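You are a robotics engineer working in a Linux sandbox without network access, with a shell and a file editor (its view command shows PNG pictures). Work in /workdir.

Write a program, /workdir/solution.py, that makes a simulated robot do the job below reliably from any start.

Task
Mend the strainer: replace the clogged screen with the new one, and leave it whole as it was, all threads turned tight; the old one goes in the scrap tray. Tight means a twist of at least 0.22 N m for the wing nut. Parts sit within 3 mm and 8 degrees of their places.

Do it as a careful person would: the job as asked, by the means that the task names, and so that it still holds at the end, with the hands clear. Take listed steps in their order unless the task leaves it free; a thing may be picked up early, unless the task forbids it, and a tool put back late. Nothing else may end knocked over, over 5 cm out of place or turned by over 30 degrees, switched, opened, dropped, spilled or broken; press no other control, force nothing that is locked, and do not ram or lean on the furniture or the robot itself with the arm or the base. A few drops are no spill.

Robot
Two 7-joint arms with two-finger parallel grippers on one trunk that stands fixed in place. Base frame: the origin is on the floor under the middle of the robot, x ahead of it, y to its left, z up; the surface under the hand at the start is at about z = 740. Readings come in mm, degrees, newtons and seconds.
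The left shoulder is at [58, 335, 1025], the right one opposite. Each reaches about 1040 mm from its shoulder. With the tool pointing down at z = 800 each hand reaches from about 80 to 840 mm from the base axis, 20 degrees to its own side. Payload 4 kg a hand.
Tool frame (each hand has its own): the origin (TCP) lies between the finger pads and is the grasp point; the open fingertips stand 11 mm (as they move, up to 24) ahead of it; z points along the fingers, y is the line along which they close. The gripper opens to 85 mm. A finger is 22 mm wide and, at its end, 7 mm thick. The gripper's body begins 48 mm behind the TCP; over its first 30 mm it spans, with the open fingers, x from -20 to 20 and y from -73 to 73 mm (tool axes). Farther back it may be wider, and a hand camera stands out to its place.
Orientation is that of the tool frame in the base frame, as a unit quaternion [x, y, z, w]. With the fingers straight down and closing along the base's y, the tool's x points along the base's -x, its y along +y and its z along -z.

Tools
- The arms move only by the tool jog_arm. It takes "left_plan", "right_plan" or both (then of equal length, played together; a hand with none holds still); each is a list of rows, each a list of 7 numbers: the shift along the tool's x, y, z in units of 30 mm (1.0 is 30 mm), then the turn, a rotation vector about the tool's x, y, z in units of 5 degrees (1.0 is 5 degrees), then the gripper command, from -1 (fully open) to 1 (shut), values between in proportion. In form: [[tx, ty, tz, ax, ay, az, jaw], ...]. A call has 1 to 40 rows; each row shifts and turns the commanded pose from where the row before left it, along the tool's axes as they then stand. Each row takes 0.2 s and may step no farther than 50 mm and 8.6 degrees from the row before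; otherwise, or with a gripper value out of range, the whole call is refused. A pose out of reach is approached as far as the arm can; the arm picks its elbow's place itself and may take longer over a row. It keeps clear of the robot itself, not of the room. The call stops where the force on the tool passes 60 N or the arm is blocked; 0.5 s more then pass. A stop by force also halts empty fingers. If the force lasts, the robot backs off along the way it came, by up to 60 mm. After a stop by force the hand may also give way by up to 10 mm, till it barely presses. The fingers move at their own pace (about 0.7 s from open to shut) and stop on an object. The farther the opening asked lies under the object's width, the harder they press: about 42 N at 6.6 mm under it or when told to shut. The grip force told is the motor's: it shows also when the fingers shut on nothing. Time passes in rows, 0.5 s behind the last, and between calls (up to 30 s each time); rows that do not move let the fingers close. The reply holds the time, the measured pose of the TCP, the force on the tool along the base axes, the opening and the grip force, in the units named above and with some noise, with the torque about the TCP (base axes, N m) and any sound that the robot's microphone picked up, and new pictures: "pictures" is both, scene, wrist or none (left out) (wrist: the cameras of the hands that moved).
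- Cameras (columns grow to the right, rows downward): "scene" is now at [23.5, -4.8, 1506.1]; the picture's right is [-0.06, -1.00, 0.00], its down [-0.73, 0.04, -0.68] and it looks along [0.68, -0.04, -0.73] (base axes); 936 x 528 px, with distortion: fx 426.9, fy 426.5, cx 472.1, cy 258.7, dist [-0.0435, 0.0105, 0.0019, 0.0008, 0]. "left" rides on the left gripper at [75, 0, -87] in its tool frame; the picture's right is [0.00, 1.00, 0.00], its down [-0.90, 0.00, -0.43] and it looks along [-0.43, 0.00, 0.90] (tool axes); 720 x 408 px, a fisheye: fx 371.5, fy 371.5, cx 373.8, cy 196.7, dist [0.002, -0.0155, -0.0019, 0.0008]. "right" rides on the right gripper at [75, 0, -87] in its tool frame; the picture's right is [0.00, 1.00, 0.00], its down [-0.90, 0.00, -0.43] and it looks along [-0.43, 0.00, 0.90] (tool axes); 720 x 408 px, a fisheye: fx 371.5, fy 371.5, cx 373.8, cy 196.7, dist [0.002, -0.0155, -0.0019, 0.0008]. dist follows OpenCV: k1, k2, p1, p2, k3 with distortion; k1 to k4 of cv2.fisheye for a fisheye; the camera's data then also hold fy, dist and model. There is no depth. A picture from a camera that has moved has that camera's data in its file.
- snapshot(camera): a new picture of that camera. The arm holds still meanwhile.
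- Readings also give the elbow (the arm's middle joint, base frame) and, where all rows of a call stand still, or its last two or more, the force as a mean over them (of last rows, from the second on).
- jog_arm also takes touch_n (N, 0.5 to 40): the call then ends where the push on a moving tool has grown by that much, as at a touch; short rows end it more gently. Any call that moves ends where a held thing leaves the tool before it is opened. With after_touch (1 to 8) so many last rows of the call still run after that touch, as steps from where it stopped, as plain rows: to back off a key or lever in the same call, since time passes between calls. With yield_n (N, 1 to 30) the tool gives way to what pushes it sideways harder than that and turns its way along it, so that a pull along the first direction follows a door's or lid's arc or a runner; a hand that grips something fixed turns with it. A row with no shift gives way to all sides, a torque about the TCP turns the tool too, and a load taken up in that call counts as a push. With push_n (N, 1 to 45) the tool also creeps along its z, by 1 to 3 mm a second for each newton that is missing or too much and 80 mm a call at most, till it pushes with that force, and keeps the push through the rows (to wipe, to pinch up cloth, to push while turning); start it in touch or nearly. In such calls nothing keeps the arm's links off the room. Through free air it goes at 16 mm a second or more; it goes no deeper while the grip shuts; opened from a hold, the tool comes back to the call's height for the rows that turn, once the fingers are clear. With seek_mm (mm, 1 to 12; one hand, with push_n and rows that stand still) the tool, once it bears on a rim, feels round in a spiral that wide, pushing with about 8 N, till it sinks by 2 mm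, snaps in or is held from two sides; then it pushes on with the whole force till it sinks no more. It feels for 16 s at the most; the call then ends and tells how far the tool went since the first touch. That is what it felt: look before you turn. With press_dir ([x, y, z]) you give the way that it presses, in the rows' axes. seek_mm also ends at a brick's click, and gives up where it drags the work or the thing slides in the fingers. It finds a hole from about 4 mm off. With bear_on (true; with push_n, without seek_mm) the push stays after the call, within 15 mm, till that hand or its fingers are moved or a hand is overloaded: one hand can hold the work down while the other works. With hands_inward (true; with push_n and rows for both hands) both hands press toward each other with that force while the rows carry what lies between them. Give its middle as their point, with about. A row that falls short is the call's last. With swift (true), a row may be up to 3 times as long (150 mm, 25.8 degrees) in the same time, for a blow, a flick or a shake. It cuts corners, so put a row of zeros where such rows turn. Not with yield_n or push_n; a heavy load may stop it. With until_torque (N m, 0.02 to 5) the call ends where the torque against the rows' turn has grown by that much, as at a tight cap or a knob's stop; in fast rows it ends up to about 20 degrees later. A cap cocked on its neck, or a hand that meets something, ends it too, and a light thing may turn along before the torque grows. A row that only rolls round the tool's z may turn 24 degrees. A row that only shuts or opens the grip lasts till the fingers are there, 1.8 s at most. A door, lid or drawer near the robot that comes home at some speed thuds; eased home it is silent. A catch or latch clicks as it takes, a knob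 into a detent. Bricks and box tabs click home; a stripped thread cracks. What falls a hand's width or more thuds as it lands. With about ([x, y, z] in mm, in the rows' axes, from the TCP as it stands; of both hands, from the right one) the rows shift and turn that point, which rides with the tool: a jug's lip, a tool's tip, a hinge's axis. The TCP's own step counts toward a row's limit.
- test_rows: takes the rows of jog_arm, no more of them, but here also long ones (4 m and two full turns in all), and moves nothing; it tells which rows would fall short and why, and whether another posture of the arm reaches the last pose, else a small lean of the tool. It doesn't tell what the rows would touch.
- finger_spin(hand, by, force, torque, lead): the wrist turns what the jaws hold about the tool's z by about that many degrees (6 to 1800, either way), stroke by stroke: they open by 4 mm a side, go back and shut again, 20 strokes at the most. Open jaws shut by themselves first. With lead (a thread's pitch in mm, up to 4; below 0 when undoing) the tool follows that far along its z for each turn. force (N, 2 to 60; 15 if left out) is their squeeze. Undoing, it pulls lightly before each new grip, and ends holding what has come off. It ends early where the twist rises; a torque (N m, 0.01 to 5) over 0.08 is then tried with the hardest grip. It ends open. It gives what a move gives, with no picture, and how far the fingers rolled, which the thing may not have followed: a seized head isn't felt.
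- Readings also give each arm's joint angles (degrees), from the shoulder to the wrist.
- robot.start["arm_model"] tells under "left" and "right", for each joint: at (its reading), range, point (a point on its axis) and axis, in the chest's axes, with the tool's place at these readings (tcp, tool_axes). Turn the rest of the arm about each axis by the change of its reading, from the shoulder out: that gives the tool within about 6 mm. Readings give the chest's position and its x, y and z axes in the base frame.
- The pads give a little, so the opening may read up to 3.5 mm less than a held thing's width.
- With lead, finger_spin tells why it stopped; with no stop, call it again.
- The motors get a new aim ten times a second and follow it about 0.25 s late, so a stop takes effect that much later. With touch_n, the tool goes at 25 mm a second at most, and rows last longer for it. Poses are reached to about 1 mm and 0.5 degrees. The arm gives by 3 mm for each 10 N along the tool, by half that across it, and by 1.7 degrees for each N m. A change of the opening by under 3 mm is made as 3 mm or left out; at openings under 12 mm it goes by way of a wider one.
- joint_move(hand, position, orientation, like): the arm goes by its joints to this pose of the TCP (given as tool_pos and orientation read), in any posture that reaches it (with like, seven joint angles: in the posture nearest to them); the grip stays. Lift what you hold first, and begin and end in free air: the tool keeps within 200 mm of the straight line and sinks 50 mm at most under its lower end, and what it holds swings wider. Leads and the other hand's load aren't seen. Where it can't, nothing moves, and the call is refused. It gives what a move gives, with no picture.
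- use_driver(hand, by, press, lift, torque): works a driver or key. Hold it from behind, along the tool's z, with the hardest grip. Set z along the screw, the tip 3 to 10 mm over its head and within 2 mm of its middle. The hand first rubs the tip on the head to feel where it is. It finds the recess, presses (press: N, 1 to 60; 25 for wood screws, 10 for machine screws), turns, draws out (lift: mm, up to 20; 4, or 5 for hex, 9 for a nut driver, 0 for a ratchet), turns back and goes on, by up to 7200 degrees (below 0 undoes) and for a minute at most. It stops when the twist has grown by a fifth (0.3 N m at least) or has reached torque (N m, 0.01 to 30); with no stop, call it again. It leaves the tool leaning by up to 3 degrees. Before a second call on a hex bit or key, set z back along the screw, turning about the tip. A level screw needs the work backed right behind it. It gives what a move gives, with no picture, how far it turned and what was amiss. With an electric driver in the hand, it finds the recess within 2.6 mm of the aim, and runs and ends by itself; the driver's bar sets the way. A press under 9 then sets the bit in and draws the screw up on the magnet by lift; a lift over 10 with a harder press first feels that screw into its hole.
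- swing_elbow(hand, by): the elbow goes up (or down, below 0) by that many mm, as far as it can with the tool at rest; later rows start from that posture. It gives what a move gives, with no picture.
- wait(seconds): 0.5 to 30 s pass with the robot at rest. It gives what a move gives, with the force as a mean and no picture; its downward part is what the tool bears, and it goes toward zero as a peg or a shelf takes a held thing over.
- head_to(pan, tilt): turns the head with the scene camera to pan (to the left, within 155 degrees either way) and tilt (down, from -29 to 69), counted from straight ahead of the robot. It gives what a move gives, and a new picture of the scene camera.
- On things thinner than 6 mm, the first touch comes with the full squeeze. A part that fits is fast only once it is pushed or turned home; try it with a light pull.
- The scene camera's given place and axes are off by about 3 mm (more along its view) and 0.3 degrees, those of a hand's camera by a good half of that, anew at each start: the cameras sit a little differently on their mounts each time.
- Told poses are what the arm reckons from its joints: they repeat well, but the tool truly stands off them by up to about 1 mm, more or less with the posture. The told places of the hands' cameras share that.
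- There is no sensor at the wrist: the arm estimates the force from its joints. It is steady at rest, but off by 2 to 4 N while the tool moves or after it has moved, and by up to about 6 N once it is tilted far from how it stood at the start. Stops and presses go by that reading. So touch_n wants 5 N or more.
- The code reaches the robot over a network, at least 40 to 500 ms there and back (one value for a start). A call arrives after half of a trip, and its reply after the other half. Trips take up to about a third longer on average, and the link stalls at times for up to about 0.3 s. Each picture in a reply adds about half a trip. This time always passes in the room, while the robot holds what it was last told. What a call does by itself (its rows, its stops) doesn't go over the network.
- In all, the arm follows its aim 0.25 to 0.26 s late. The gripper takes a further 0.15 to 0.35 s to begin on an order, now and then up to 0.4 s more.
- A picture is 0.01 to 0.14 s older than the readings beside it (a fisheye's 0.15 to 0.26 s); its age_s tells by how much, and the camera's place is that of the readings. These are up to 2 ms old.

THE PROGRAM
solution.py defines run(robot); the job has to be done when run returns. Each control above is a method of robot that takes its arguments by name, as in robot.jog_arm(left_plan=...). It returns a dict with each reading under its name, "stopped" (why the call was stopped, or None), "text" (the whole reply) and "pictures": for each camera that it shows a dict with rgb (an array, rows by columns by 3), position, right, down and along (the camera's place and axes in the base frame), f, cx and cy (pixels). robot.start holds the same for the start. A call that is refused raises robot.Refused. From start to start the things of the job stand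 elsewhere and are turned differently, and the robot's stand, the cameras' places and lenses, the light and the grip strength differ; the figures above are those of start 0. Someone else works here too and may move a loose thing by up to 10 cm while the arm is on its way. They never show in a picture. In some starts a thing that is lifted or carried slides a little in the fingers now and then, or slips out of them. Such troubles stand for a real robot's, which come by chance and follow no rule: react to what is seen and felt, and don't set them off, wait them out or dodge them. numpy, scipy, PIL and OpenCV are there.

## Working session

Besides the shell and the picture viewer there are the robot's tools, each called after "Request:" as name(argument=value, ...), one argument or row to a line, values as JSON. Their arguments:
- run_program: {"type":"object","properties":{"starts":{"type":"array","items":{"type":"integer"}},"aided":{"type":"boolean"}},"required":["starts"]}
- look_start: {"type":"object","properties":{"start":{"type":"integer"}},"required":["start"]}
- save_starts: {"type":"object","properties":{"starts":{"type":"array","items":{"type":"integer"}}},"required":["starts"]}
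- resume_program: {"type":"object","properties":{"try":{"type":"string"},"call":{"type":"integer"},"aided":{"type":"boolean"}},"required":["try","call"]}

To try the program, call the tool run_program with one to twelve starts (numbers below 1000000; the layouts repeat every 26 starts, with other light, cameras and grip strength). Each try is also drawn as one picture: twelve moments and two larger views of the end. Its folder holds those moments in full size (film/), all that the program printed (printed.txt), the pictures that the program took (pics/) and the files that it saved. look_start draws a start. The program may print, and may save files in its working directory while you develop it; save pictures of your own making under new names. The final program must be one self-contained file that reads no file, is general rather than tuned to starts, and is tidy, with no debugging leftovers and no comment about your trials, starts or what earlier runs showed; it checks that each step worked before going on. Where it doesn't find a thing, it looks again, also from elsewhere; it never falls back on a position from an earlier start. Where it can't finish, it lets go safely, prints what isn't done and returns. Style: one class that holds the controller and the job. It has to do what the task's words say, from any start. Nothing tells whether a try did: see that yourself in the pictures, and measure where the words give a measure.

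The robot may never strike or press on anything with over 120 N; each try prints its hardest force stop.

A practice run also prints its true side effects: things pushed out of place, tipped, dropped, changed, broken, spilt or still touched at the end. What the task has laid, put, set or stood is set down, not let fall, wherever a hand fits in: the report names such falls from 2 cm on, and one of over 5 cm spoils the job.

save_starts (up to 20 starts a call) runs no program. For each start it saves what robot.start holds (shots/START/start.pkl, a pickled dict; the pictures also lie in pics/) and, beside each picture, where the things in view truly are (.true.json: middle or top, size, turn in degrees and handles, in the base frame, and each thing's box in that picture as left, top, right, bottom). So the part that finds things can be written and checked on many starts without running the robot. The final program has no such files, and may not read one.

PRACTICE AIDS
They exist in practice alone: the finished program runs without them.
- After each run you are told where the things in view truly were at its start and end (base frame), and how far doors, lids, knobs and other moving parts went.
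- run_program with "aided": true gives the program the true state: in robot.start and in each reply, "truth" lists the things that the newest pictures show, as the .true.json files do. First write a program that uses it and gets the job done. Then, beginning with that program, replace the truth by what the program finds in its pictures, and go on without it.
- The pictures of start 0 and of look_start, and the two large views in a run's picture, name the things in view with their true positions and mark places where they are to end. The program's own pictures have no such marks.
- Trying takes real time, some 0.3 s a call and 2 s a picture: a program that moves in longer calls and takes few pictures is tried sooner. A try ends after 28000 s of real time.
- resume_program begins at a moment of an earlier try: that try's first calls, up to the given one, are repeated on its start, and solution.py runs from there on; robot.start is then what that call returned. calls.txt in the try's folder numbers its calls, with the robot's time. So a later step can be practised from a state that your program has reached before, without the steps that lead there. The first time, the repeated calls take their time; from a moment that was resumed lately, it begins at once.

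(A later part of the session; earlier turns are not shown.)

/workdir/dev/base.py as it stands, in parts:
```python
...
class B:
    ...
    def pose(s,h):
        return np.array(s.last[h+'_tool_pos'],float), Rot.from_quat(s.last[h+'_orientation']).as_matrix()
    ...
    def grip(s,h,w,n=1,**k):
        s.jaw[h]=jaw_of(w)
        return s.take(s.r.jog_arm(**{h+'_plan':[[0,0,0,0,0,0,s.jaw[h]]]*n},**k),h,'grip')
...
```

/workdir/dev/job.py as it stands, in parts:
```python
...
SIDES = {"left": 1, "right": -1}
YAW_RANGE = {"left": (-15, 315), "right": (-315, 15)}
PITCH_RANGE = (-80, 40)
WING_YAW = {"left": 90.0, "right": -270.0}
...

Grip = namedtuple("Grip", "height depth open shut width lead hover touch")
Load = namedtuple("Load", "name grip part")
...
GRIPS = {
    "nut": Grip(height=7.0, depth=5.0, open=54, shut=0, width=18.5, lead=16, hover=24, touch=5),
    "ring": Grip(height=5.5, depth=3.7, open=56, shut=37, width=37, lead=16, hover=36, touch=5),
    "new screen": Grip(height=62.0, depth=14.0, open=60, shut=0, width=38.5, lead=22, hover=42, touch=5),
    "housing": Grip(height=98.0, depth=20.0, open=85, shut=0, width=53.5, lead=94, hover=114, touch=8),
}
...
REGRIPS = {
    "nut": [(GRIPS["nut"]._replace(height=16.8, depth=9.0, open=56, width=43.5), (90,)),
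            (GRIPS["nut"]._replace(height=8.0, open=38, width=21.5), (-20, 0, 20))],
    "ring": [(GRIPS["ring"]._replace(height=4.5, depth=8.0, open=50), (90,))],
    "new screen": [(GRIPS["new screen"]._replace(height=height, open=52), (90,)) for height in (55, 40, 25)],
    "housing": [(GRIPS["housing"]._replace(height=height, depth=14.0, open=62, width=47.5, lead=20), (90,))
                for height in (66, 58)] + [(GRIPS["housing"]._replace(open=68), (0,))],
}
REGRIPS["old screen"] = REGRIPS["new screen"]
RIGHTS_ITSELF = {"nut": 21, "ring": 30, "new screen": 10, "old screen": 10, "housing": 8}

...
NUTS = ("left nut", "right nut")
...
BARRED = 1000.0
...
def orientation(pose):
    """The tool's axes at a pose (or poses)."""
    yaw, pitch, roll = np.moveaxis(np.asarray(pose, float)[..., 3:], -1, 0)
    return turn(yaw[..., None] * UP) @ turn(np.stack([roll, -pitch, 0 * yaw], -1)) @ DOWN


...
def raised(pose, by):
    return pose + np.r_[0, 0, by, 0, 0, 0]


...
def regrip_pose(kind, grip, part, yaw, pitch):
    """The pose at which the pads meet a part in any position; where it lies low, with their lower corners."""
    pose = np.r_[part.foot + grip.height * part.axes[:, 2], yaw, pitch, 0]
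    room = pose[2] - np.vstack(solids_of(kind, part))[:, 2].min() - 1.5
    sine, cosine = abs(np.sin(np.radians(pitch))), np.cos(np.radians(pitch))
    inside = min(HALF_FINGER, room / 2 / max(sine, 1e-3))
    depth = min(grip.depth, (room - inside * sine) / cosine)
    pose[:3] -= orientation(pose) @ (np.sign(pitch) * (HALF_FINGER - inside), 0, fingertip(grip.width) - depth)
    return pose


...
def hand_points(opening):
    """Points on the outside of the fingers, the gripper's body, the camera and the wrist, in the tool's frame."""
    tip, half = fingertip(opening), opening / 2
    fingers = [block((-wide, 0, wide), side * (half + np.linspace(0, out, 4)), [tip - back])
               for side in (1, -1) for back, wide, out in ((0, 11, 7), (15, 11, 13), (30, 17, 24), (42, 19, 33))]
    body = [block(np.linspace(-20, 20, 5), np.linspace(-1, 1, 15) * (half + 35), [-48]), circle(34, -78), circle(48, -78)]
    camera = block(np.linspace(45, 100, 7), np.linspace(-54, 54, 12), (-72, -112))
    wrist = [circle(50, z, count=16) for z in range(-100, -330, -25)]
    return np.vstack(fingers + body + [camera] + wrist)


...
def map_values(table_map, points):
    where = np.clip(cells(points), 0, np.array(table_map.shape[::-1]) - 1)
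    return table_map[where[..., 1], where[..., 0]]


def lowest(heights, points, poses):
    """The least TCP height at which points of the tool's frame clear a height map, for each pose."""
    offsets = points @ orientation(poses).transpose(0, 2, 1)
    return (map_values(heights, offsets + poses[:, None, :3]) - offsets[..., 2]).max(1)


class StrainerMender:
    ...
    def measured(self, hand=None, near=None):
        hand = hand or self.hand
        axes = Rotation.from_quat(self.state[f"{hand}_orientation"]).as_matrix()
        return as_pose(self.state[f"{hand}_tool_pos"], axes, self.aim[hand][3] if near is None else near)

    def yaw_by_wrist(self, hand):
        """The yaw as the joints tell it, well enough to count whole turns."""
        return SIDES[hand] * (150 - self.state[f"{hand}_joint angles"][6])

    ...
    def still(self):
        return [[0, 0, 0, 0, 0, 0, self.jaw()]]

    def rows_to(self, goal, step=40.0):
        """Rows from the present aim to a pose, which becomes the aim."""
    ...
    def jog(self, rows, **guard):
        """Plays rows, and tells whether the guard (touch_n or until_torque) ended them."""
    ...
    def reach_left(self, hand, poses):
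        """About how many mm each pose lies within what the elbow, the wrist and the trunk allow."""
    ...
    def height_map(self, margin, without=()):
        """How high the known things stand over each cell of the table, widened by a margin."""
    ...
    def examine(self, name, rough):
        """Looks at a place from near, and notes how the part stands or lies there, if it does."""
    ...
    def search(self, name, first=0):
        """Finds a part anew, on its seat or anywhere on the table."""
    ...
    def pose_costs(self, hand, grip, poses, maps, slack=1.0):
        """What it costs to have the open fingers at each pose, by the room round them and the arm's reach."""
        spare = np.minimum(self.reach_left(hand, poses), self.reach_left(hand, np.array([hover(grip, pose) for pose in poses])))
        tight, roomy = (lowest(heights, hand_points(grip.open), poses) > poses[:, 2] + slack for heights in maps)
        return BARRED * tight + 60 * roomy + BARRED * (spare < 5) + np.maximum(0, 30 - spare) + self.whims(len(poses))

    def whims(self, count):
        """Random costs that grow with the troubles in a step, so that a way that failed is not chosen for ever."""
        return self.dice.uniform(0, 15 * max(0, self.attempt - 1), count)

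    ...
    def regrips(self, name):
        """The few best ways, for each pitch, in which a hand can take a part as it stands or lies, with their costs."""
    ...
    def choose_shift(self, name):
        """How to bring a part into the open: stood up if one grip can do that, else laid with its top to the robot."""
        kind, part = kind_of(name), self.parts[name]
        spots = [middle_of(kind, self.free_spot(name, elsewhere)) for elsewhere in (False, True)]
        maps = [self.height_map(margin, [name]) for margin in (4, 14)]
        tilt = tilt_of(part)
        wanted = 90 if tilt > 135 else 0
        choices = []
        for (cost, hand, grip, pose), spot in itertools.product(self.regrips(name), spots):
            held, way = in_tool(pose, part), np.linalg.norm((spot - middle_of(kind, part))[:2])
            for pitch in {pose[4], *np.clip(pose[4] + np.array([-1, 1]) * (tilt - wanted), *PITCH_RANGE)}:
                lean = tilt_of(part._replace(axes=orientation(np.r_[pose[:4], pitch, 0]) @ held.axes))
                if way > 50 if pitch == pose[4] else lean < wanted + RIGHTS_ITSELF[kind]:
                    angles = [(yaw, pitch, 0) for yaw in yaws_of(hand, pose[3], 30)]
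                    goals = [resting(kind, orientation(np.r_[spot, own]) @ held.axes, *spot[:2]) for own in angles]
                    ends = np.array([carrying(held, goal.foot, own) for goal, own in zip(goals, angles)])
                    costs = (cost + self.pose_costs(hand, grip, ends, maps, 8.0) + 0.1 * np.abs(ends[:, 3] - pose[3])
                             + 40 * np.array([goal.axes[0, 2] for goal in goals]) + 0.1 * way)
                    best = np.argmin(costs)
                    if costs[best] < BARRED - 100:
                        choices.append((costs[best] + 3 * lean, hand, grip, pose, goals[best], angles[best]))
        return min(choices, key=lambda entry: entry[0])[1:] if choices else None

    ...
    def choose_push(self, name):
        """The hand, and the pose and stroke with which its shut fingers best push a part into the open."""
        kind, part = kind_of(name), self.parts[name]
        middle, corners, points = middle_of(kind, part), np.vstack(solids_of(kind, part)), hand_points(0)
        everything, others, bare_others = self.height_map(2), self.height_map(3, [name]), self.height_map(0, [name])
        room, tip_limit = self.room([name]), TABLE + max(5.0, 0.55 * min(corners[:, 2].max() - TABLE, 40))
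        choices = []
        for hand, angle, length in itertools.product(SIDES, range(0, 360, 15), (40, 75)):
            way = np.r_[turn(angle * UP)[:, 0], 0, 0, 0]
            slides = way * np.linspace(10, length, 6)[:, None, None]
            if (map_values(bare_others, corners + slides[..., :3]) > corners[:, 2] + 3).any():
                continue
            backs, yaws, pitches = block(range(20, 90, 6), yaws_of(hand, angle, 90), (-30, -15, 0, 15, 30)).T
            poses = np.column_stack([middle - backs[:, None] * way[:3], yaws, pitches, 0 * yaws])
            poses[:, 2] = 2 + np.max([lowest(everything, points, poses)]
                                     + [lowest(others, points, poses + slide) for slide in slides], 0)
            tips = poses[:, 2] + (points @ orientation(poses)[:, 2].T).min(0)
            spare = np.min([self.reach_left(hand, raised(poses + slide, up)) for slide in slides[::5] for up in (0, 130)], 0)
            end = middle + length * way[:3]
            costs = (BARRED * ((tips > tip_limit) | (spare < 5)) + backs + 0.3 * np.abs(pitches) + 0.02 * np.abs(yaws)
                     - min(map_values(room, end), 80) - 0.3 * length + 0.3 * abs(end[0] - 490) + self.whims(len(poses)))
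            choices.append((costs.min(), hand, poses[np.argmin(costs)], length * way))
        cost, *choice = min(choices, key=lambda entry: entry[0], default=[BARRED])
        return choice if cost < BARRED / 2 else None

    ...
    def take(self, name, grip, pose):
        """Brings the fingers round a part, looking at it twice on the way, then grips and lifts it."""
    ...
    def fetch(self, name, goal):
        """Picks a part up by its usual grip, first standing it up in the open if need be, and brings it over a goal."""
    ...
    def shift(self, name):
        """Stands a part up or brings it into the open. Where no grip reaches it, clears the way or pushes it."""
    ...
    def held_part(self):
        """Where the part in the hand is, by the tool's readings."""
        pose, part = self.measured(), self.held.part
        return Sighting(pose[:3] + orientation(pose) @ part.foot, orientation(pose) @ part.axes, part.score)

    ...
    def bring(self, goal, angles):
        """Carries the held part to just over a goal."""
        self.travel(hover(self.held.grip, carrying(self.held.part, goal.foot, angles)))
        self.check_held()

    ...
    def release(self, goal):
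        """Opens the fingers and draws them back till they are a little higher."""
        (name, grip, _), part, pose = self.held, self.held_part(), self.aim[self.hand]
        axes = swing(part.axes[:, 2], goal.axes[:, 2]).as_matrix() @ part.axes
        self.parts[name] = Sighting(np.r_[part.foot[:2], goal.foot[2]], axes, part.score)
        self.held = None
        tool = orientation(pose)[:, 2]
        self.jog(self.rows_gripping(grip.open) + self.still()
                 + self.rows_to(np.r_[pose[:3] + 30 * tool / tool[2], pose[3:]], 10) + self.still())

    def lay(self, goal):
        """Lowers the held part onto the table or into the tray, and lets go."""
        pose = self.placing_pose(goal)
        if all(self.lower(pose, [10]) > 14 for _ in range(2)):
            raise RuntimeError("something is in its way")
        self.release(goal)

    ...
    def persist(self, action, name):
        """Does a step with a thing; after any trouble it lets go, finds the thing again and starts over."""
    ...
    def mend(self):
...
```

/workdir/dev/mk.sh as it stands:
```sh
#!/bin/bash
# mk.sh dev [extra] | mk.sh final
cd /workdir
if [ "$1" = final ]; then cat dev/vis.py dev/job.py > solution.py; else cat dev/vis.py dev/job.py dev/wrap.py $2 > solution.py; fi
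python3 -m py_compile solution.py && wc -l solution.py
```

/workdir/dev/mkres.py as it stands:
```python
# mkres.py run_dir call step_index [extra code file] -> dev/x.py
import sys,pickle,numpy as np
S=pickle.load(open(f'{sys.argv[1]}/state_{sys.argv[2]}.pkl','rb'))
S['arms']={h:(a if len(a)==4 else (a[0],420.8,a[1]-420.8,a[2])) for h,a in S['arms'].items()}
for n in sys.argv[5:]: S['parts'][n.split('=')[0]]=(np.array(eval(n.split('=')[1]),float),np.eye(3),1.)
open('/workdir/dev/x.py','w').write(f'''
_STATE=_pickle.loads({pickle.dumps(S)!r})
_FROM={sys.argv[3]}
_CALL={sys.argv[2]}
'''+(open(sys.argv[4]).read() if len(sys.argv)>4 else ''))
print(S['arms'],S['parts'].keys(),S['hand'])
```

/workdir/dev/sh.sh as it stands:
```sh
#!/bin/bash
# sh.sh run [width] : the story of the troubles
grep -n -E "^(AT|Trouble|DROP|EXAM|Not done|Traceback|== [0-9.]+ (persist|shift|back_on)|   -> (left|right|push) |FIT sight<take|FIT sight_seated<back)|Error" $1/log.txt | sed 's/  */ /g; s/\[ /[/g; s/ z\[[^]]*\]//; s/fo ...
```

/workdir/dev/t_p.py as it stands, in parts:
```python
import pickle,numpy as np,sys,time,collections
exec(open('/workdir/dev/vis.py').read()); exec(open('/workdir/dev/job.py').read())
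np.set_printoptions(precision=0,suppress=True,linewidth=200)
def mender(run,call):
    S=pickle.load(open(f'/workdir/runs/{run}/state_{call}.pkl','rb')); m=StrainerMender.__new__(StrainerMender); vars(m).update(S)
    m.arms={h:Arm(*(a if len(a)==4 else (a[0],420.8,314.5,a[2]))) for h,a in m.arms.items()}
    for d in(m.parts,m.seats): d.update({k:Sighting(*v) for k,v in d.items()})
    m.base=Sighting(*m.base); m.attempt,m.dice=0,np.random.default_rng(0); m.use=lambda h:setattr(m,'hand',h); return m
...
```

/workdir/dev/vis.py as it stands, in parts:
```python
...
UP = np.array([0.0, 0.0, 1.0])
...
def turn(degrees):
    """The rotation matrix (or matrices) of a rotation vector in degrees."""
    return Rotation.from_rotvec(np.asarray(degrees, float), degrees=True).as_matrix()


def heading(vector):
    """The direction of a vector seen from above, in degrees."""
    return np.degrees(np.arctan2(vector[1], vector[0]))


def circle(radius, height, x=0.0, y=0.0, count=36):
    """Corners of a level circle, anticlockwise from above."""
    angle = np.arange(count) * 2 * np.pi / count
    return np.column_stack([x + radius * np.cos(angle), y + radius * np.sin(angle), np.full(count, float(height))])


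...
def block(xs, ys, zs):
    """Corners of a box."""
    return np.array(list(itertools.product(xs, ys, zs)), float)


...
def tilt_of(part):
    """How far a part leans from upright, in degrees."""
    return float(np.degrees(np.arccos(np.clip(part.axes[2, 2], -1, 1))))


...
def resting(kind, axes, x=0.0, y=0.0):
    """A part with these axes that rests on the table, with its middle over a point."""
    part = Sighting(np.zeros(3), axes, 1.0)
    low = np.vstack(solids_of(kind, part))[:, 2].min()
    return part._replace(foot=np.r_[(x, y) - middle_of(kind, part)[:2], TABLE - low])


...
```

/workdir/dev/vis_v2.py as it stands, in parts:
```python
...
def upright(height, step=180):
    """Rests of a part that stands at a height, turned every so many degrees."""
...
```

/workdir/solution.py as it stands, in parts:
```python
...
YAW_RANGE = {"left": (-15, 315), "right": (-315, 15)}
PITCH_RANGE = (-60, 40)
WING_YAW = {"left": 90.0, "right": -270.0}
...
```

View /workdir/v/a.png

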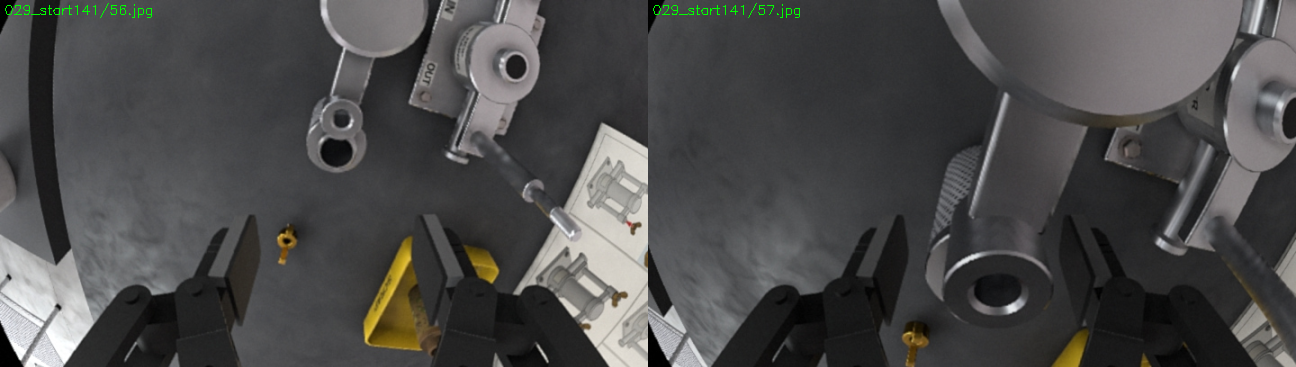

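```bash
cd /workdir; python3 - <<'E'
s=open('dev/job.py').read()
def rep(a,b):
    global s
    assert s.count(a)==1,(a,s.count(a))
    s=s.replace(a,b)
rep('Grip = namedtuple("Grip", "height depth open shut width lead hover touch")','Grip = namedtuple("Grip", "height depth open shut width lead hover touch aside", defaults=[0.0])')
rep('''(GRIPS["nut"]._replace(height=8.0, open=38, width=21.5), (-20, 0, 20))],''',
'''(GRIPS["nut"]._replace(height=8.0, open=38, width=21.5), (-20, 0, 20)),
            *((GRIPS["nut"]._replace(height=17.0, depth=9.0, open=22, width=5.0, aside=x), (0,)) for x in (22, -22))],''')
rep('for height in (66, 58)]','for height in (66, 58, 42)]')
rep('''RIGHTS_ITSELF = {''','''
# The height of each part's centre of mass, and the lean from which it settles upright.
BALANCE = {"nut": 9, "ring": 4.5, "new screen": 42, "old screen": 42, "housing": 75}
RIGHTS_ITSELF = {''')
rep('pose = np.r_[part.foot + grip.height * part.axes[:, 2], yaw, pitch, 0]','pose = np.r_[part.foot + part.axes @ (grip.aside, 0, grip.height), yaw, pitch, 0]')
rep('''            for pitch in {pose[4], *np.clip(pose[4] + np.array([-1, 1]) * (tilt - wanted), *PITCH_RANGE)}:''',
'''            turns = np.array([-1, 1]) * (tilt - wanted) * (abs(grip.height - BALANCE[kind]) < 20)
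            for pitch in {pose[4], *np.clip(pose[4] + turns, *PITCH_RANGE)}:''')
rep('''        return BARRED * tight + 60 * roomy + BARRED''','''        hidden = lowest(maps[0], np.linspace(0, self.mount[hand][0], 12)[2:], poses) > poses[:, 2]
        return BARRED * tight + 60 * roomy + 50 * hidden + BARRED''')
open('dev/job.py','w').write(s)
E
(timeout 560 python3 dev/t_p.py 50 housing | cut -c1-900) & (timeout 560 python3 dev/t_p.py 60 "left nut" | cut -c1-900) & (timeout 560 python3 dev/t_p.py 40 "new screen" | cut -c1-900) ; wait
cat > dev/t_h.py <<'E'
exec(open('/workdir/dev/t_p.py').read().split("if __name__")[0])
m=mender('029_start141',474) if 0 else None
import glob
f=sorted(glob.glob('/workdir/runs/029_start141/state_*.pkl'),key=lambda s:int(s.split('_')[-1][:-4])); c=int(f[-2].split('_')[-1][:-4]); m=mender('029_start141',c); m.held=None
r=m.choose_shift('left nut'); print(c,r and r[:3])
E
python3 dev/t_h.py
```

```text
new screen 90 {'sU55:10:-80': 9, 'U55:10:-80': 19, 'U55:30:-60': 3, 'PU55:10:-80': 1, 'U25:-50:40': 1, 'PU55:30:-60': 1, 'PU40:10:-80': 1, 'U40:10:-80': 2, 'U25:0:-80': 2, 'X': 1} 73 (17, 95, 66)
PPsssU17:-70:40 [(756, 6, 175), (739, -59, 175), (721, -91, 175), (480, -60, -95), (450, 70, -95), (540, 160, -95)] {'right nut': [680.0, -23.0, 902.0], 'tray': [730.0, -221.0, 740.0], 'new screen': [574.0, 32.0, 740.0]} [680.  40. 740.]
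left nut 118 {'U17:-70:40': 19, 'sU17:-60:40': 3, 'PsssU17:-70:40': 2, 'sU17:-70:40': 6, 'sssU17:-70:40': 8, 'U17:-60:40': 6, 'NU17:-70:40': 3, 'PU17:-70:40': 2, 'ssU17:-60:40': 2, 'PsU17:-70:40': 1, 'NssU17:-70:40': 2, 'ssU17:-70:40': 2, 'PU17:-60:40': 1, 'PPsssU17:-70:40': 1, 'sssU17:-60:40': 2} 84
left nut 0 {'s': 29, '': 27, 'N': 1, 'Ns': 3} 35
PPPPPP [(560, 28, -139), (570, 63, -139), (544, 37, -139), (570, 63, -139), (544, 37, -139), (570, 63, -139)] {'tray': [730.0, -221.0, 740.0], 'right nut': [530.0, -91.0, 740.0], 'new screen': [574.0, 32.0, 740.0]} [680.  40. 740.]
housing 90 {'PPNU58:10:-78': 1, 'sU58:10:-78': 5, 'PNU58:10:-78': 2, 'PU58:10:-78': 2, 'U58:10:-78': 28, 'NU58:10:-78': 4, 'X': 5, 'NU58:0:-80': 1, 'PPU58:10:-78': 1, 'PPPPPP': 1} 106 (-106, -47, 98) (-93, -25, -7) (-47, -114, 28) (-27, 94, -81) (-91, -17, -23)
housing 182.5 {'sU66:10:-80': 40, 'ssU66:10:-80': 6, 'ssU58:10:-80': 1, 'sU58:10:-80': 2, 'sU66:20:-70': 1} 48
474 None
```

```bash
cd /workdir; python3 - <<'E'
s=open('dev/job.py').read()
def rep(a,b):
    global s
    assert s.count(a)==1,(a,s.count(a))
    s=s.replace(a,b)
rep('PITCH_RANGE = (-80, 40)','PITCH_RANGE = (-60, 40)')
rep('''            for pitch in {pose[4], *np.clip(pose[4] + turns, *PITCH_RANGE)}:''','''            for pitch in {pose[4], *np.clip(pose[4] + turns, PITCH_RANGE[0] - 20 * (kind == "housing"), PITCH_RANGE[1])}:''')
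open('dev/job.py','w').write(s)
E
cat >> dev/t_h.py <<'E'
name='left nut'; part=m.parts[name]; print(part.foot, heading(part.axes[:,0]), m.base.foot)
H=np.maximum(m.height_map(2), m.height_map(3,[name]))
for g,_ in REGRIPS['nut'][2:]:
  for yaw in (54,234):
    P=np.array([regrip_pose('nut',g,part,yaw,p) for p in range(-60,41,10)])
    print(g.aside,yaw,lowest(H,hand_points(g.open),P)-P[:,2], m.reach_left('left',P))
print([(round(c),h,g.aside,p) for c,h,g,p in m.regrips(name)])
E
python3 dev/t_h.py
```

```text
474 None
[607.  25. 740.] 53.527807999999986 [630. -60. 740.]
22 54 [ 38.  40.  35.  49.  65.  71. 124. 147. 151. 155. 160.] [  0.  21.  42.  61.  78.  92. 103. 110. 112. 109. 103.]
22 234 [167. 164. 160. 155. 151. 147. 124.  67.  40.  37.  35.] [ 78.  92. 103. 109. 112. 110. 103.  92.  78.  61.  42.]
-22 54 [153. 151. 149. 165. 151. 147. 144. 141. 139. 134. 131.] [ 22.  42.  60.  77.  91. 102. 109. 111. 110. 104.  94.]
-22 234 [143. 137. 131. 134. 139. 141. 144. 147. 151. 165. 149.] [ 65.  81.  94. 104. 110. 111. 109. 102.  91.  77.  60.]
[]
```

```bash
cd /workdir; python3 - <<'E'
s=open('dev/job.py').read()
def rep(a,b):
    global s
    assert s.count(a)==1,(a,s.count(a))
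    s=s.replace(a,b)
rep('''        everything, others, bare_others = self.height_map(2), self.height_map(3, [name]), self.height_map(0, [name])
''','''        everything, others = self.height_map(2), self.height_map(3, [name])
        obstacles = self.height_map(0, [name]), self.height_map(0, self.parts)
''')
rep('''            if (map_values(bare_others, corners + slides[..., :3]) > corners[:, 2] + 3).any():
                continue
''','''            meets, meets_base = (map_values(heights, corners + slides[..., :3]) > corners[:, 2] + 3 for heights in obstacles)
            if (meets & ~meets_base).any() or meets[-1].mean() > 0.4:
                continue
''')
rep('''                     - min(map_values(room, end), 80) - 0.3 * length + 0.3 * abs(end[0] - 490) + self.whims(len(poses)))''',
'''                     - min(map_values(room, end), 80) - 0.3 * length + 0.3 * abs(end[0] - 490)
                     + 150 * meets.any() + 300 * meets.mean() + self.whims(len(poses)))''')
open('dev/job.py','w').write(s)
E
cat > dev/t_h.py <<'E'
exec(open('/workdir/dev/t_p.py').read().split("if __name__")[0])
m=mender('029_start141',474); m.held=None
print(m.choose_push('left nut'))
m=mender('021_start104',232)
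for x,y,h in ((-106,-47,98),(-93,-25,-7),(-47,-114,28),(-27,94,-81),(-91,-17,-23)):
    m.parts['housing']=resting('housing',turn(h*UP)@turn((87.5,0,0))@turn((0,0,12)),*(m.base.foot[:2]+(x,y)))
    print(x,y,h,m.choose_push('housing'))
E
python3 dev/t_h.py
cat > dev/e15.py <<'E'
def _test(m):
    m.hand = 'left'
    for h in SIDES: m.aim[h] = m.measured(h, m.yaw_by_wrist(h))
    m.opening['left'] = 85; rng = np.random.default_rng(1)
    m.parts['housing'] = resting('housing', turn(-54 * UP) @ turn((87.5, 0, 0)), 452, 82)
    for k in range(5):
        ok = m.persist(m.set_aside, 'housing'); print('EXP', k, ok, m.attempt)
        if not ok: break
        spot = resting('housing', turn(rng.uniform(0, 180) * UP), *[(470, -230), (450, 90), (480, 380), (440, 80), (460, 100)][k])
        m.fetch('housing', spot); m.jog(m.rows_to(m.aim[m.hand] + (0, 0, -60, 0, -25, 0)))
        m.opening[m.hand] = 85; m.jog(m.still() + m.rows_to(raised(m.aim[m.hand], 100))); m.parts['housing'] = m.held_part(); m.held = None
        m.search('housing')
    m.parts.pop('right nut'); m.examine('right nut', resting('nut', np.eye(3), 512, -58))
    del REGRIPS['nut'][:2]
    m.shift('right nut')
E
python3 dev/mkres.py runs/029_start137 450 7 dev/e15.py >/dev/null; sed -i 's/^_CALL=450/_CALL=477/' dev/x.py; dev/mk.sh dev dev/x.py
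```

```text
['left', array([547., -35., 778.,  45.,  30.,   0.]), array([28., 28.,  0.,  0.,  0.,  0.])]
-106 -47 98 ['left', array([574., -57., 777.,  90.,   0.,   0.]), array([ 0., 40.,  0.,  0.,  0.,  0.])]
-93 -25 -7 None
-47 -114 28 ['left', array([577., -74., 785.,   0.,  15.,   0.]), array([40.,  0.,  0.,  0.,  0.,  0.])]
-27 94 -81 ['left', array([666., 182., 785., 255.,  15.,   0.]), array([-10., -39.,   0.,   0.,   0.,   0.])]
-91 -17 -23 None
1505 solution.py
```

Request:
resume_program(
  try="029_start137",
  call=477,
  aided=true,
)

```text
start 137: the program ran to its end; ended at 1654 s after 133 calls; force stops 0; side effects: strainer screen was dropped, not set down; strainer housing was dropped, not set down; strainer old was dropped, not set down; picture: runs/031_start137/film.png
truly, at the start (base frame, mm): new screen middle [677.0, 262.0, 783.0], turned 170.0 degrees; strainer housing middle [630.0, 90.0, 847.0], turned -90.0 degrees; wing nut middle [630.0, 152.0, 914.0], turned -90.0 degrees; wing nut middle [630.0, 28.0, 914.0], turned -90.0 degrees; scrap tray top [680.0, -170.0, 744.0], turned -90.0 degrees
truly, at the end (base frame, mm): new screen middle [630.0, 90.0, 835.0], turned 91.0 degrees; screen gasket middle [630.0, 90.0, 871.0], turned -87.0 degrees; strainer housing middle [520.0, 328.0, 766.0], turned -93.0 degrees; wing nut middle [530.0, 249.0, 752.0], turned -91.0 degrees; wing nut middle [512.0, -58.0, 752.0], turned -84.0 degrees; clogged screen middle [674.0, -206.0, 764.0], turned 49.0 degrees; scrap tray top [680.0, -172.0, 744.0], turned -90.0 degrees
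Traceback (most recent call last):
RuntimeError: a pose was out of reach
```

```bash
cd /workdir; dev/sh.sh runs/031_start137 170; grep -n -E "EXP|thud|reach" runs/031_start137/log.txt | sed 's/  */ /g; s/\[ /[/g' | cut -c1-330
```

```text
1:== 0 persist set_aside housing
2:== 0 shift housing
6:AT #480 clogged screen [679, -171, 787] yaw 6 tilt 0
7:AT #480 wing nut [530, 249, 752] yaw -91 tilt 0
8:AT #480 wing nut [512, -58, 752] yaw -84 tilt 0
9:AT #480 strainer housing [452, 82, 766] yaw -54 tilt 89
10:AT #480 scrap tray [680, -170, 757] yaw -90 tilt 0
11:AT #480 new screen [630, 90, 835] yaw 91 tilt 0
12:AT #480 screen gasket [630, 90, 871] yaw -87 tilt 0
22:EXAM housing 0.53 [450.8 81.9 766. ] t88 h-53 T=[452, 82, 766] yaw -54 tilt 89
28: -> left 47.5 [447.4 79.3 773.3 37.4 10. 0. ] [419.5 109. 740.2] 1 [67.4 -77.8 0. ]
49:AT #501 strainer housing [422, 113, 795] yaw -36 tilt 0
59:EXAM housing 0.66 [421.1 112.7 795. ] t0 h145 T=[422, 113, 795] yaw -36 tilt 0
67:FIT sight<take pic5 housing 0.70 d=[1. -0.2 0. ] hd=144.4 tilt=0 mid=[422. 112.5 795. ] T=[422, 113, 795] yaw -36 tilt 0
72:FIT sight<take pic6 housing 0.46 d=[-0.5 0.2 0. ] hd=144.4 tilt=0 mid=[421.6 112.7 795. ] T=[422, 113, 795] yaw -36 tilt 0
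83:AT #522 strainer housing [410, -228, 766] yaw -151 tilt 89
89:AT #527 leaflet [880, -161, 873] yaw -87 tilt 0
98:EXAM housing 0.57 [408.6 -228.6 766.8] t87 h-151 T=[410, -228, 766] yaw -151 tilt 89
99:== 1370.1 persist set_aside housing
100:== 1370.1 shift housing
106: -> right 47.5 [406.5 -224.9 774.1 -60.8 10. 0. ] [459.5 -231.5 740.2] 1 [-60.8 -77. 0. ]
132:AT #551 strainer housing [461, -233, 795] yaw -140 tilt 0
142:EXAM housing 0.66 [459.8 -232.7 795. ] t0 h39 T=[461, -233, 795] yaw -140 tilt 0
150:FIT sight<take pic12 housing 0.64 d=[1.4 0.8 0. ] hd=39.7 tilt=0 mid=[461.2 -231.9 795. ] T=[461, -233, 795] yaw -140 tilt 0
155:FIT sight<take pic13 housing 0.45 d=[-0.4 -0.6 0. ] hd=39.3 tilt=0 mid=[460.8 -232.5 795. ] T=[461, -233, 795] yaw -140 tilt 0
164:AT #570 strainer housing [455, 142, 766] yaw -136 tilt 89
177:EXAM housing 0.57 [455. 142. 766.] t88 h-136 T=[455, 142, 766] yaw -136 tilt 89
178:== 1546 persist set_aside housing
179:== 1546 shift housing
185: -> right 47.5 [452.1 145.1 773.2 -46.1 10. 0. ] [420.2 109. 740.1] 0 [-46.1 -78. 0. ]
207:AT #594 clogged screen [674, -206, 764] yaw 49 tilt 90
208:AT #594 strainer housing [422, 108, 795] yaw -146 tilt 0
218:EXAM housing 0.66 [421. 108.1 795. ] t0 h34 T=[422, 108, 795] yaw -146 tilt 0
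226:FIT sight<take pic19 housing 0.68 d=[-0.4 -0.8 0. ] hd=34.4 tilt=0 mid=[420.6 107.3 795. ] T=[422, 108, 795] yaw -146 tilt 0
230:FIT sight<take pic20 housing 0.44 d=[0.3 0.2 0. ] hd=34.3 tilt=0 mid=[420.9 107.6 795. ] T=[422, 108, 795] yaw -146 tilt 0
237:Traceback (most recent call last):
248: raise RuntimeError(reason)
249:RuntimeError: a pose was out of reach
57: #504 1264.8 restore_posture<examine l4 [509.9 109.5 1024.1 -0.1 -29.4 -0. ] d=[-0.5 0.5 -55.9 0.1] F=[-1.3, -1.4, 0.2] Tz=-0.3 w=84.8 g=0.0 J=[13, 52, -21, 37, 2, 117, 149] ['left hand out of reach, approached as far as the arm can: row 3 (row 3: joint 6 at its end (1 is at the shoulder); short by 24.0 mm and 0.0 degrees)']
61:EXP 0 True 0
96: #528 1365.7 restore_posture<examine r4 [495.9 -229. 1056.3 0. -29.9 0. ] d=[0.6 0.2 -23.7 0. ] F=[0.1, 0.7, -0.8] Tz=0.04 w=85.2 g=0.0 J=[0, 44, -23, 48, 6, 117, 159] ['right hand out of reach, approached as far as the arm can: row 4 (row 4: joint 6 at its end (1 is at the shoulder); short by 24.0 mm and 0.0 degrees)']
144:EXP 1 True 0
176: #576 1546.0 restore_posture<examine l4 [544.9 141.6 987. -0.1 -29.7 -0.4] d=[-0.7 0.3 -93. 0. ] F=[-0.4, -2.8, 0.7] Tz=-0.25 w=85.2 g=0.0 J=[12, 57, -14, 33, 0, 117, 156] ['left hand out of reach, approached as far as the arm can: row 2 (row 2: joint 6 at its end (1 is at the shoulder); short by 15.0 mm and 0.0 degrees)']
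216: #597 1624.5 restore_posture<examine l4 [510.6 108.4 1018.7 0. -30.1 -0.2] d=[-0.4 0.4 -61.3 -0.1] F=[-0.4, -2.3, 1.3] Tz=-0.21 w=85.2 g=0.0 J=[14, 53, -19, 37, 0, 117, 150] ['left hand out of reach, approached as far as the arm can: row 3 (row 3: joint 6 at its end (1 is at the shoulder); short by 28.0 mm and 0.0 degrees)']
220:EXP 2 True 0
236: #610 1653.7 _test<run l4 [479.2 381.8 984.1 26.1 -44.7 -0.4] d=[-0.6 2. -17.9 0.2] F=[-0.6, -2.2, 0.6] Tz=-0.19 w=85.2 g=0.1 J=[-20, 52, -17, 53, -1, 117, 158] ['left hand out of reach, approached as far as the arm can: row 4 (row 4: joint 6 at its end (1 is at the shoulder); short by 16.0 mm and 1.0 degrees)']
249:RuntimeError: a pose was out of reach
```

```bash
cd /workdir; python3 - <<'E'
s=open('dev/job.py').read()
def rep(a,b):
    global s
    assert s.count(a)==1,(a,s.count(a))
    s=s.replace(a,b)
rep('meets[-1].mean() > 0.4','meets[-1].mean() > 0.25')
rep('''            backs, yaws, pitches = block(range(20, 90, 6), yaws_of''','''            behind = ((middle - corners) @ way[:3]).max()
            backs, yaws, pitches = block(behind + np.arange(-20, 36, 6), yaws_of''')
rep('''    wrist = [circle(50, z, count=16) for z in range(-100, -330, -25)]''','''    wrist = [circle(50 if z > -250 else 62, z, count=16) for z in range(-100, -380, -25)]''')
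rep('''        """Opens the fingers and draws them back till they are a little higher."""''','''        """Opens the fingers and draws them back."""''')
rep('''np.r_[pose[:3] + 30 * tool / tool[2], pose[3:]], 10)''','''np.r_[pose[:3] - 30 * tool / max(-tool[2], 0.6), pose[3:]], 10)''')
open('dev/job.py','w').write(s)
E
python3 dev/t_h.py
cat > dev/e15.py <<'E'
def _test(m):
    m.hand = 'left'
    for h in SIDES: m.aim[h] = m.measured(h, m.yaw_by_wrist(h))
    m.opening['left'] = 85; rng = np.random.default_rng(1)
    m.parts['housing'] = p = resting('housing', turn(-54 * UP) @ turn((87.5, 0, 0)), 452, 82)
    g = REGRIPS['housing'][2][0]
    m.take('housing', g, regrip_pose('housing', g, p, 36, 30))
    m.jog(m.rows_to(raised(m.aim['left'], 90), 10)); m.jog(m.rows_to(m.aim['left'] - (0, 0, 0, 0, 80, 0)))
    m.jog(m.rows_to(raised(m.aim['left'], -90), 5), touch_n=8); m.release(p); m.search('housing')
    ok = m.persist(m.set_aside, 'housing'); print('EXP', ok, m.attempt)
    keep = REGRIPS['nut'][:]; del REGRIPS['nut'][:2]
    for n in NUTS: m.shift(n)
    REGRIPS['nut'] = keep
    m.mend()
E
python3 dev/mkres.py runs/029_start137 450 7 dev/e15.py >/dev/null; sed -i 's/^_CALL=450/_CALL=477/' dev/x.py; dev/mk.sh dev dev/x.py
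```

```text
None
-106 -47 98 ['left', array([574., -54., 777.,  90.,   0.,   0.]), array([ 0., 40.,  0.,  0.,  0.,  0.])]
-93 -25 -7 ['left', array([490.,  41., 766., -15.,   0.,  -0.]), array([ 39., -10.,   0.,   0.,   0.,   0.])]
-47 -114 28 ['right', array([ 720., -124.,  777.,  -30.,    0.,   -0.]), array([-35.,  20.,   0.,   0.,   0.,   0.])]
-27 94 -81 ['left', array([653., 186., 785.,   0.,  15.,   0.]), array([ -0., -40.,   0.,   0.,   0.,   0.])]
-91 -17 -23 ['right', array([501.,  73., 766., -30.,   0.,  -0.]), array([ 35., -20.,   0.,   0.,   0.,   0.])]
1505 solution.py
```

Request:
resume_program(
  try="029_start137",
  call=477,
  aided=true,
)

```text
start 137: the program ran to its end; ended at 1941 s after 345 calls; force stops 0; side effects: strainer screen was dropped, not set down; strainer housing was dropped, not set down; strainer old was dropped, not set down; picture: runs/032_start137/film.png
truly, at the start (base frame, mm): new screen middle [677.0, 262.0, 783.0], turned 170.0 degrees; strainer housing middle [630.0, 90.0, 847.0], turned -90.0 degrees; wing nut middle [630.0, 152.0, 914.0], turned -90.0 degrees; wing nut middle [630.0, 28.0, 914.0], turned -90.0 degrees; scrap tray top [680.0, -170.0, 744.0], turned -90.0 degrees
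truly, at the end (base frame, mm): strainer housing middle [630.0, 89.0, 847.0], turned -90.0 degrees; wing nut middle [630.0, 152.0, 914.0], turned -117.0 degrees; wing nut middle [630.0, 28.0, 914.0], turned -122.0 degrees; clogged screen middle [679.0, -171.0, 787.0], turned 6.0 degrees; scrap tray top [680.0, -170.0, 744.0], turned -90.0 degrees
```

```bash
cd /workdir; dev/sh.sh runs/032_start137 150 | grep -v "FIT sight<take" | sed -n 1,46p; grep -n -E "EXP|thud" runs/032_start137/log.txt | sed 's/  */ /g; s/\[ /[/g' | cut -c1-130
```

```text
16:AT #491 new screen [630, 90, 835] yaw 91 tilt 0
17:AT #491 screen gasket [630, 90, 871] yaw -87 tilt 0
18:AT #491 strainer housing [412, 68, 766] yaw -75 tilt 89
19:AT #491 clogged screen [679, -171, 787] yaw 6 tilt 0
20:AT #491 wing nut [530, 249, 752] yaw -91 tilt 0
21:AT #491 wing nut [512, -58, 752] yaw -84 tilt 0
26:AT #494 scrap tray [680, -170, 757] yaw -90 tilt 0
28:AT #496 leaflet [880, -161, 873] yaw -87 tilt 0
37:EXAM housing 0.54 [412.4 68.6 766.3] t89 h-75 T=[412, 68, 766] yaw -75 tilt 89
38:== 1254.8 persist set_aside housing
39:== 1254.8 shift housing
45: -> left 47.5 [408.3 67.5 773.5 15.5 10. 0. ] [419.8 108.9 740.1] 0 [45.5 -78.6 0. ]
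64:AT #513 strainer housing [419, 110, 795] yaw -55 tilt 0
74:EXAM housing 0.68 [418. 109.4 795. ] t0 h125 T=[419, 110, 795] yaw -55 tilt 0
77:== 1325.4 shift left nut
89:EXAM left nut 0.69 [528.8 248.7 746. ] t0 h90 T=[530, 249, 752] yaw -91 tilt 0
95: -> left 5 [529. 270.7 772.1 89.6 0. 0. ] [530. 378.8 740. ] 0 [89.6 0. 0. ]
118:AT #542 wing nut [531, 379, 752] yaw -90 tilt 0
127:EXAM left nut 0.70 [529.3 378.4 746. ] t0 h90 T=[531, 379, 752] yaw -90 tilt 0
128:== 1396 shift right nut
142:EXAM right nut 0.68 [510.8 -58.5 746. ] t0 h97 T=[512, -58, 752] yaw -84 tilt 0
148: -> right 5 [508.1 -36.7 772.1 -262.9 0. 0. ] [400. -51.2 740. ] 0 [-262.9 0. 0. ]
170:AT #571 wing nut [400, -51, 752] yaw -83 tilt 0
180:EXAM right nut 0.70 [398. -51.5 746. ] t0 h97 T=[400, -51, 752] yaw -83 tilt 0
181:== 1491.8 persist install housing
198:AT #587 strainer housing [631, 88, 960] yaw -90 tilt 0
210:AT #598 strainer housing [630, 89, 847] yaw -90 tilt 0
213:== 1534.6 persist fasten left nut
230:AT #610 wing nut [631, 152, 947] yaw -91 tilt 1
239:AT #618 wing nut [630, 152, 922] yaw -91 tilt 0
321:== 1719.1 persist fasten right nut
337:AT #707 wing nut [630, 26, 946] yaw -91 tilt 0
344:AT #713 wing nut [630, 28, 922] yaw -91 tilt 0
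429:== 1900 persist fasten left nut
445:== 1918 persist fasten right nut
76:EXP True 0
```

```bash
cd /workdir; cat > dev/e15.py <<'E'
def _test(m):
    m.hand = 'left'
    for h in SIDES: m.aim[h] = m.measured(h, m.yaw_by_wrist(h))
    m.opening['left'] = 85; rng = np.random.default_rng(1)
    m.parts['housing'] = p = resting('housing', turn(-54 * UP) @ turn((87.5, 0, 0)), 452, 82)
    g = REGRIPS['housing'][1][0]
    m.take('housing', g, regrip_pose('housing', g, p, 36, -40))
    ang = (10, 50, 0); goal = resting('housing', orientation(np.r_[0, 0, 0, ang]) @ m.held.part.axes, 490, 100); print('EXP goal', tilt_of(goal))
    m.bring(goal, ang); m.lay(goal); m.search('housing')
    ok = m.persist(m.set_aside, 'housing'); print('EXP', ok, m.attempt)
E
python3 dev/mkres.py runs/029_start137 450 7 dev/e15.py >/dev/null; sed -i 's/^_CALL=450/_CALL=477/' dev/x.py; dev/mk.sh dev dev/x.py
```

```text
1501 solution.py
```

Request:
resume_program(
  try="029_start137",
  call=477,
  aided=true,
)

```text
start 137: the program ran to its end; ended at 1420 s after 68 calls; force stops 0; side effects: strainer screen was dropped, not set down; strainer housing was dropped, not set down; strainer old was dropped, not set down; picture: runs/033_start137/film.png
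truly, at the start (base frame, mm): new screen middle [677.0, 262.0, 783.0], turned 170.0 degrees; strainer housing middle [630.0, 90.0, 847.0], turned -90.0 degrees; wing nut middle [630.0, 152.0, 914.0], turned -90.0 degrees; wing nut middle [630.0, 28.0, 914.0], turned -90.0 degrees; scrap tray top [680.0, -170.0, 744.0], turned -90.0 degrees
truly, at the end (base frame, mm): new screen middle [630.0, 90.0, 835.0], turned 91.0 degrees; screen gasket middle [630.0, 90.0, 871.0], turned -87.0 degrees; strainer housing middle [421.0, 109.0, 795.0], turned -49.0 degrees; wing nut middle [530.0, 249.0, 752.0], turned -91.0 degrees; wing nut middle [512.0, -58.0, 752.0], turned -84.0 degrees; clogged screen middle [679.0, -171.0, 787.0], turned 6.0 degrees; scrap tray top [680.0, -170.0, 744.0], turned -90.0 degrees
```

```bash
cd /workdir; dev/sh.sh runs/033_start137 150 | grep -v "FIT sight<take" | grep -v -E "AT .*(nut|tray|leaflet)" | sed -n 1,46p; grep -n -E "EXP|thud" runs/033_start137/log.txt | sed 's/  */ /g; s/\[ /[/g' | cut -c1-130
```

```text
21:AT #493 clogged screen [679, -171, 787] yaw 6 tilt 0
22:AT #493 screen gasket [630, 90, 871] yaw -87 tilt 0
25:AT #493 strainer housing [491, 100, 795] yaw -68 tilt 180
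26:AT #493 new screen [630, 90, 835] yaw 91 tilt 0
43:EXAM housing 0.69 [489.7 100.2 795. ] t180 h112 T=[491, 100, 795] yaw -68 tilt 180
44:== 1268.1 persist set_aside housing
45:== 1268.1 shift housing
51: -> left 47.5 [484.5 98.1 788.6 202. -50. 0. ] [471. 129.4 767.1] 90 [202. 40. 0.]
71:AT #518 strainer housing [423, 104, 766] yaw -68 tilt 89
81:EXAM housing 0.53 [421.6 104.8 767.8] t86 h-68 T=[423, 104, 766] yaw -68 tilt 89
82:== 1346.4 shift housing
88: -> left 47.5 [417.7 103.2 775.1 21.9 10. 0. ] [419.4 109.2 740.3] 1 [51.9 -76. 0. ]
111:AT #541 strainer housing [421, 109, 795] yaw -49 tilt 0
121:EXAM housing 0.66 [420.7 109.4 795. ] t0 h131 T=[421, 109, 795] yaw -49 tilt 0
10:EXP goal 177.50305993091413
123:EXP True 0
```

```bash
cd /workdir; dev/mk.sh final; awk 'length>120{print FILENAME":"FNR": "length}' dev/vis.py dev/job.py | tr '\n' ' '; echo; python3 -m pyflakes solution.py 2>&1 | head; python3 - <<'E'
import ast,re
s=open('/workdir/solution.py').read(); t=ast.parse(s)
names=[n.name for n in ast.walk(t) if isinstance(n,ast.FunctionDef)]+[x.id for n in t.body if isinstance(n,ast.Assign) for x in n.targets if isinstance(x,ast.Name)]
print('unused',[n for n in names if len(re.findall(r'\b'+n+r'\b',s))<2])
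print('nodoc',[n.name for n in ast.walk(t) if isinstance(n,ast.FunctionDef) and not ast.get_docstring(n)])
E
awk 'length>120{print FNR": "$0}' dev/vis.py dev/job.py
```

```text
1376 solution.py
dev/vis.py:250: 123 dev/vis.py:293: 121 dev/job.py:158: 122 dev/job.py:239: 121 dev/job.py:427: 122 dev/job.py:495: 124 dev/job.py:506: 127 dev/job.py:554: 128 dev/job.py:596: 128 dev/job.py:599: 132 dev/job.py:644: 121 dev/job.py:658: 121 dev/job.py:694: 125 dev/job.py:698: 123 dev/job.py:703: 125 dev/job.py:809: 123 dev/job.py:959: 121 
python3.13: No module named pyflakes
unused ['__init__']
nodoc ['middle_of', 'solids_of', 'alike', 'kind_of', 'raised', 'at_least', 'map_values', 'run', 'merit', '__init__', 'measured', 'width', 'jaw', 'still', 'rows_gripping', 'park', 'use', 'use_nearer', 'overview', 'find_tray', 'note_strainer', 'on_strainer', 'stands', 'in_tray', 'rise_over_seat', 'push', 'note_held', 'holding', 'check_held', 'lift', 'read_nut', 'prepare', 'set_aside', 'tray_floor', 'scrap', 'install', 'fasten', 'steps', 'mend', 'score', 'target', 'match']
250:     values = sample(tint(pic, name), project(pic, block(*[np.arange(low, high, 10) for low, high in TABLE_AREA], [TABLE])))
293:     refined = [fit([pic], kind, rough, level(3, 1.5) + spins(16 * shows_spin(kind, rough), 4, UP)) for rough in distinct]
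158:     body = [block(np.linspace(-20, 20, 5), np.linspace(-1, 1, 15) * (half + 35), [-48]), circle(34, -78), circle(48, -78)]
239:         return [[*(a.T @ way[:3] / count / 30), *(Rotation.from_matrix(a.T @ b).as_rotvec(degrees=True) / 5), self.jaw()]
427:         ways = shifts(half + 2, 1, UP) + shifts(1, 1, pic["right"]) + spins({"nut": 90, "housing": 6}.get(kind, 0), 6, UP)
495:         poses = np.array([np.r_[point, yaw, pitch, 0] for yaw in yaws_of(self.hand, 0, 45) for pitch in range(-45, 46, 15)])
506:         second = np.argmin(costs + 1500 * np.maximum(0, sides @ sides[first] - 0.8) + 0.2 * np.abs(poses - poses[first])[:, 3])
554:                 if rough.score > FOUND - 0.1 and len(tried) < 2 and all(np.linalg.norm(middle - other) > 50 for other in tried):
596:         spare = np.minimum(self.reach_left(hand, poses), self.reach_left(hand, np.array([hover(grip, pose) for pose in poses])))
599:         return BARRED * tight + 60 * roomy + 50 * hidden + BARRED * (spare < 5) + np.maximum(0, 30 - spare) + self.whims(len(poses))
644:                 costs = self.pose_costs(hand, grip, poses, maps) + 10 * rank + 0.5 * abs(pitch) + 5 * (hand != self.hand)
658:             for pitch in {pose[4], *np.clip(pose[4] + turns, PITCH_RANGE[0] - 20 * (kind == "housing"), PITCH_RANGE[1])}:
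694:             meets, meets_base = (map_values(heights, corners + slides[..., :3]) > corners[:, 2] + 3 for heights in obstacles)
698:             backs, yaws, pitches = block(behind + np.arange(-20, 36, 6), yaws_of(hand, angle, 90), (-30, -15, 0, 15, 30)).T
703:             spare = np.min([self.reach_left(hand, raised(poses + slide, up)) for slide in slides[::5] for up in (0, 130)], 0)
809:         seen = fit([pic], kind, part, shifts(10, 1, UP) + shifts(1, 1, closing) + spins(6 * shows_spin(kind, part), 2, UP))
959:             self.jog(self.grip_nut(name, wings - WING_LAG) + self.rows_to(raised(self.aim[self.hand], -1.2 * (rise > 2)))
```

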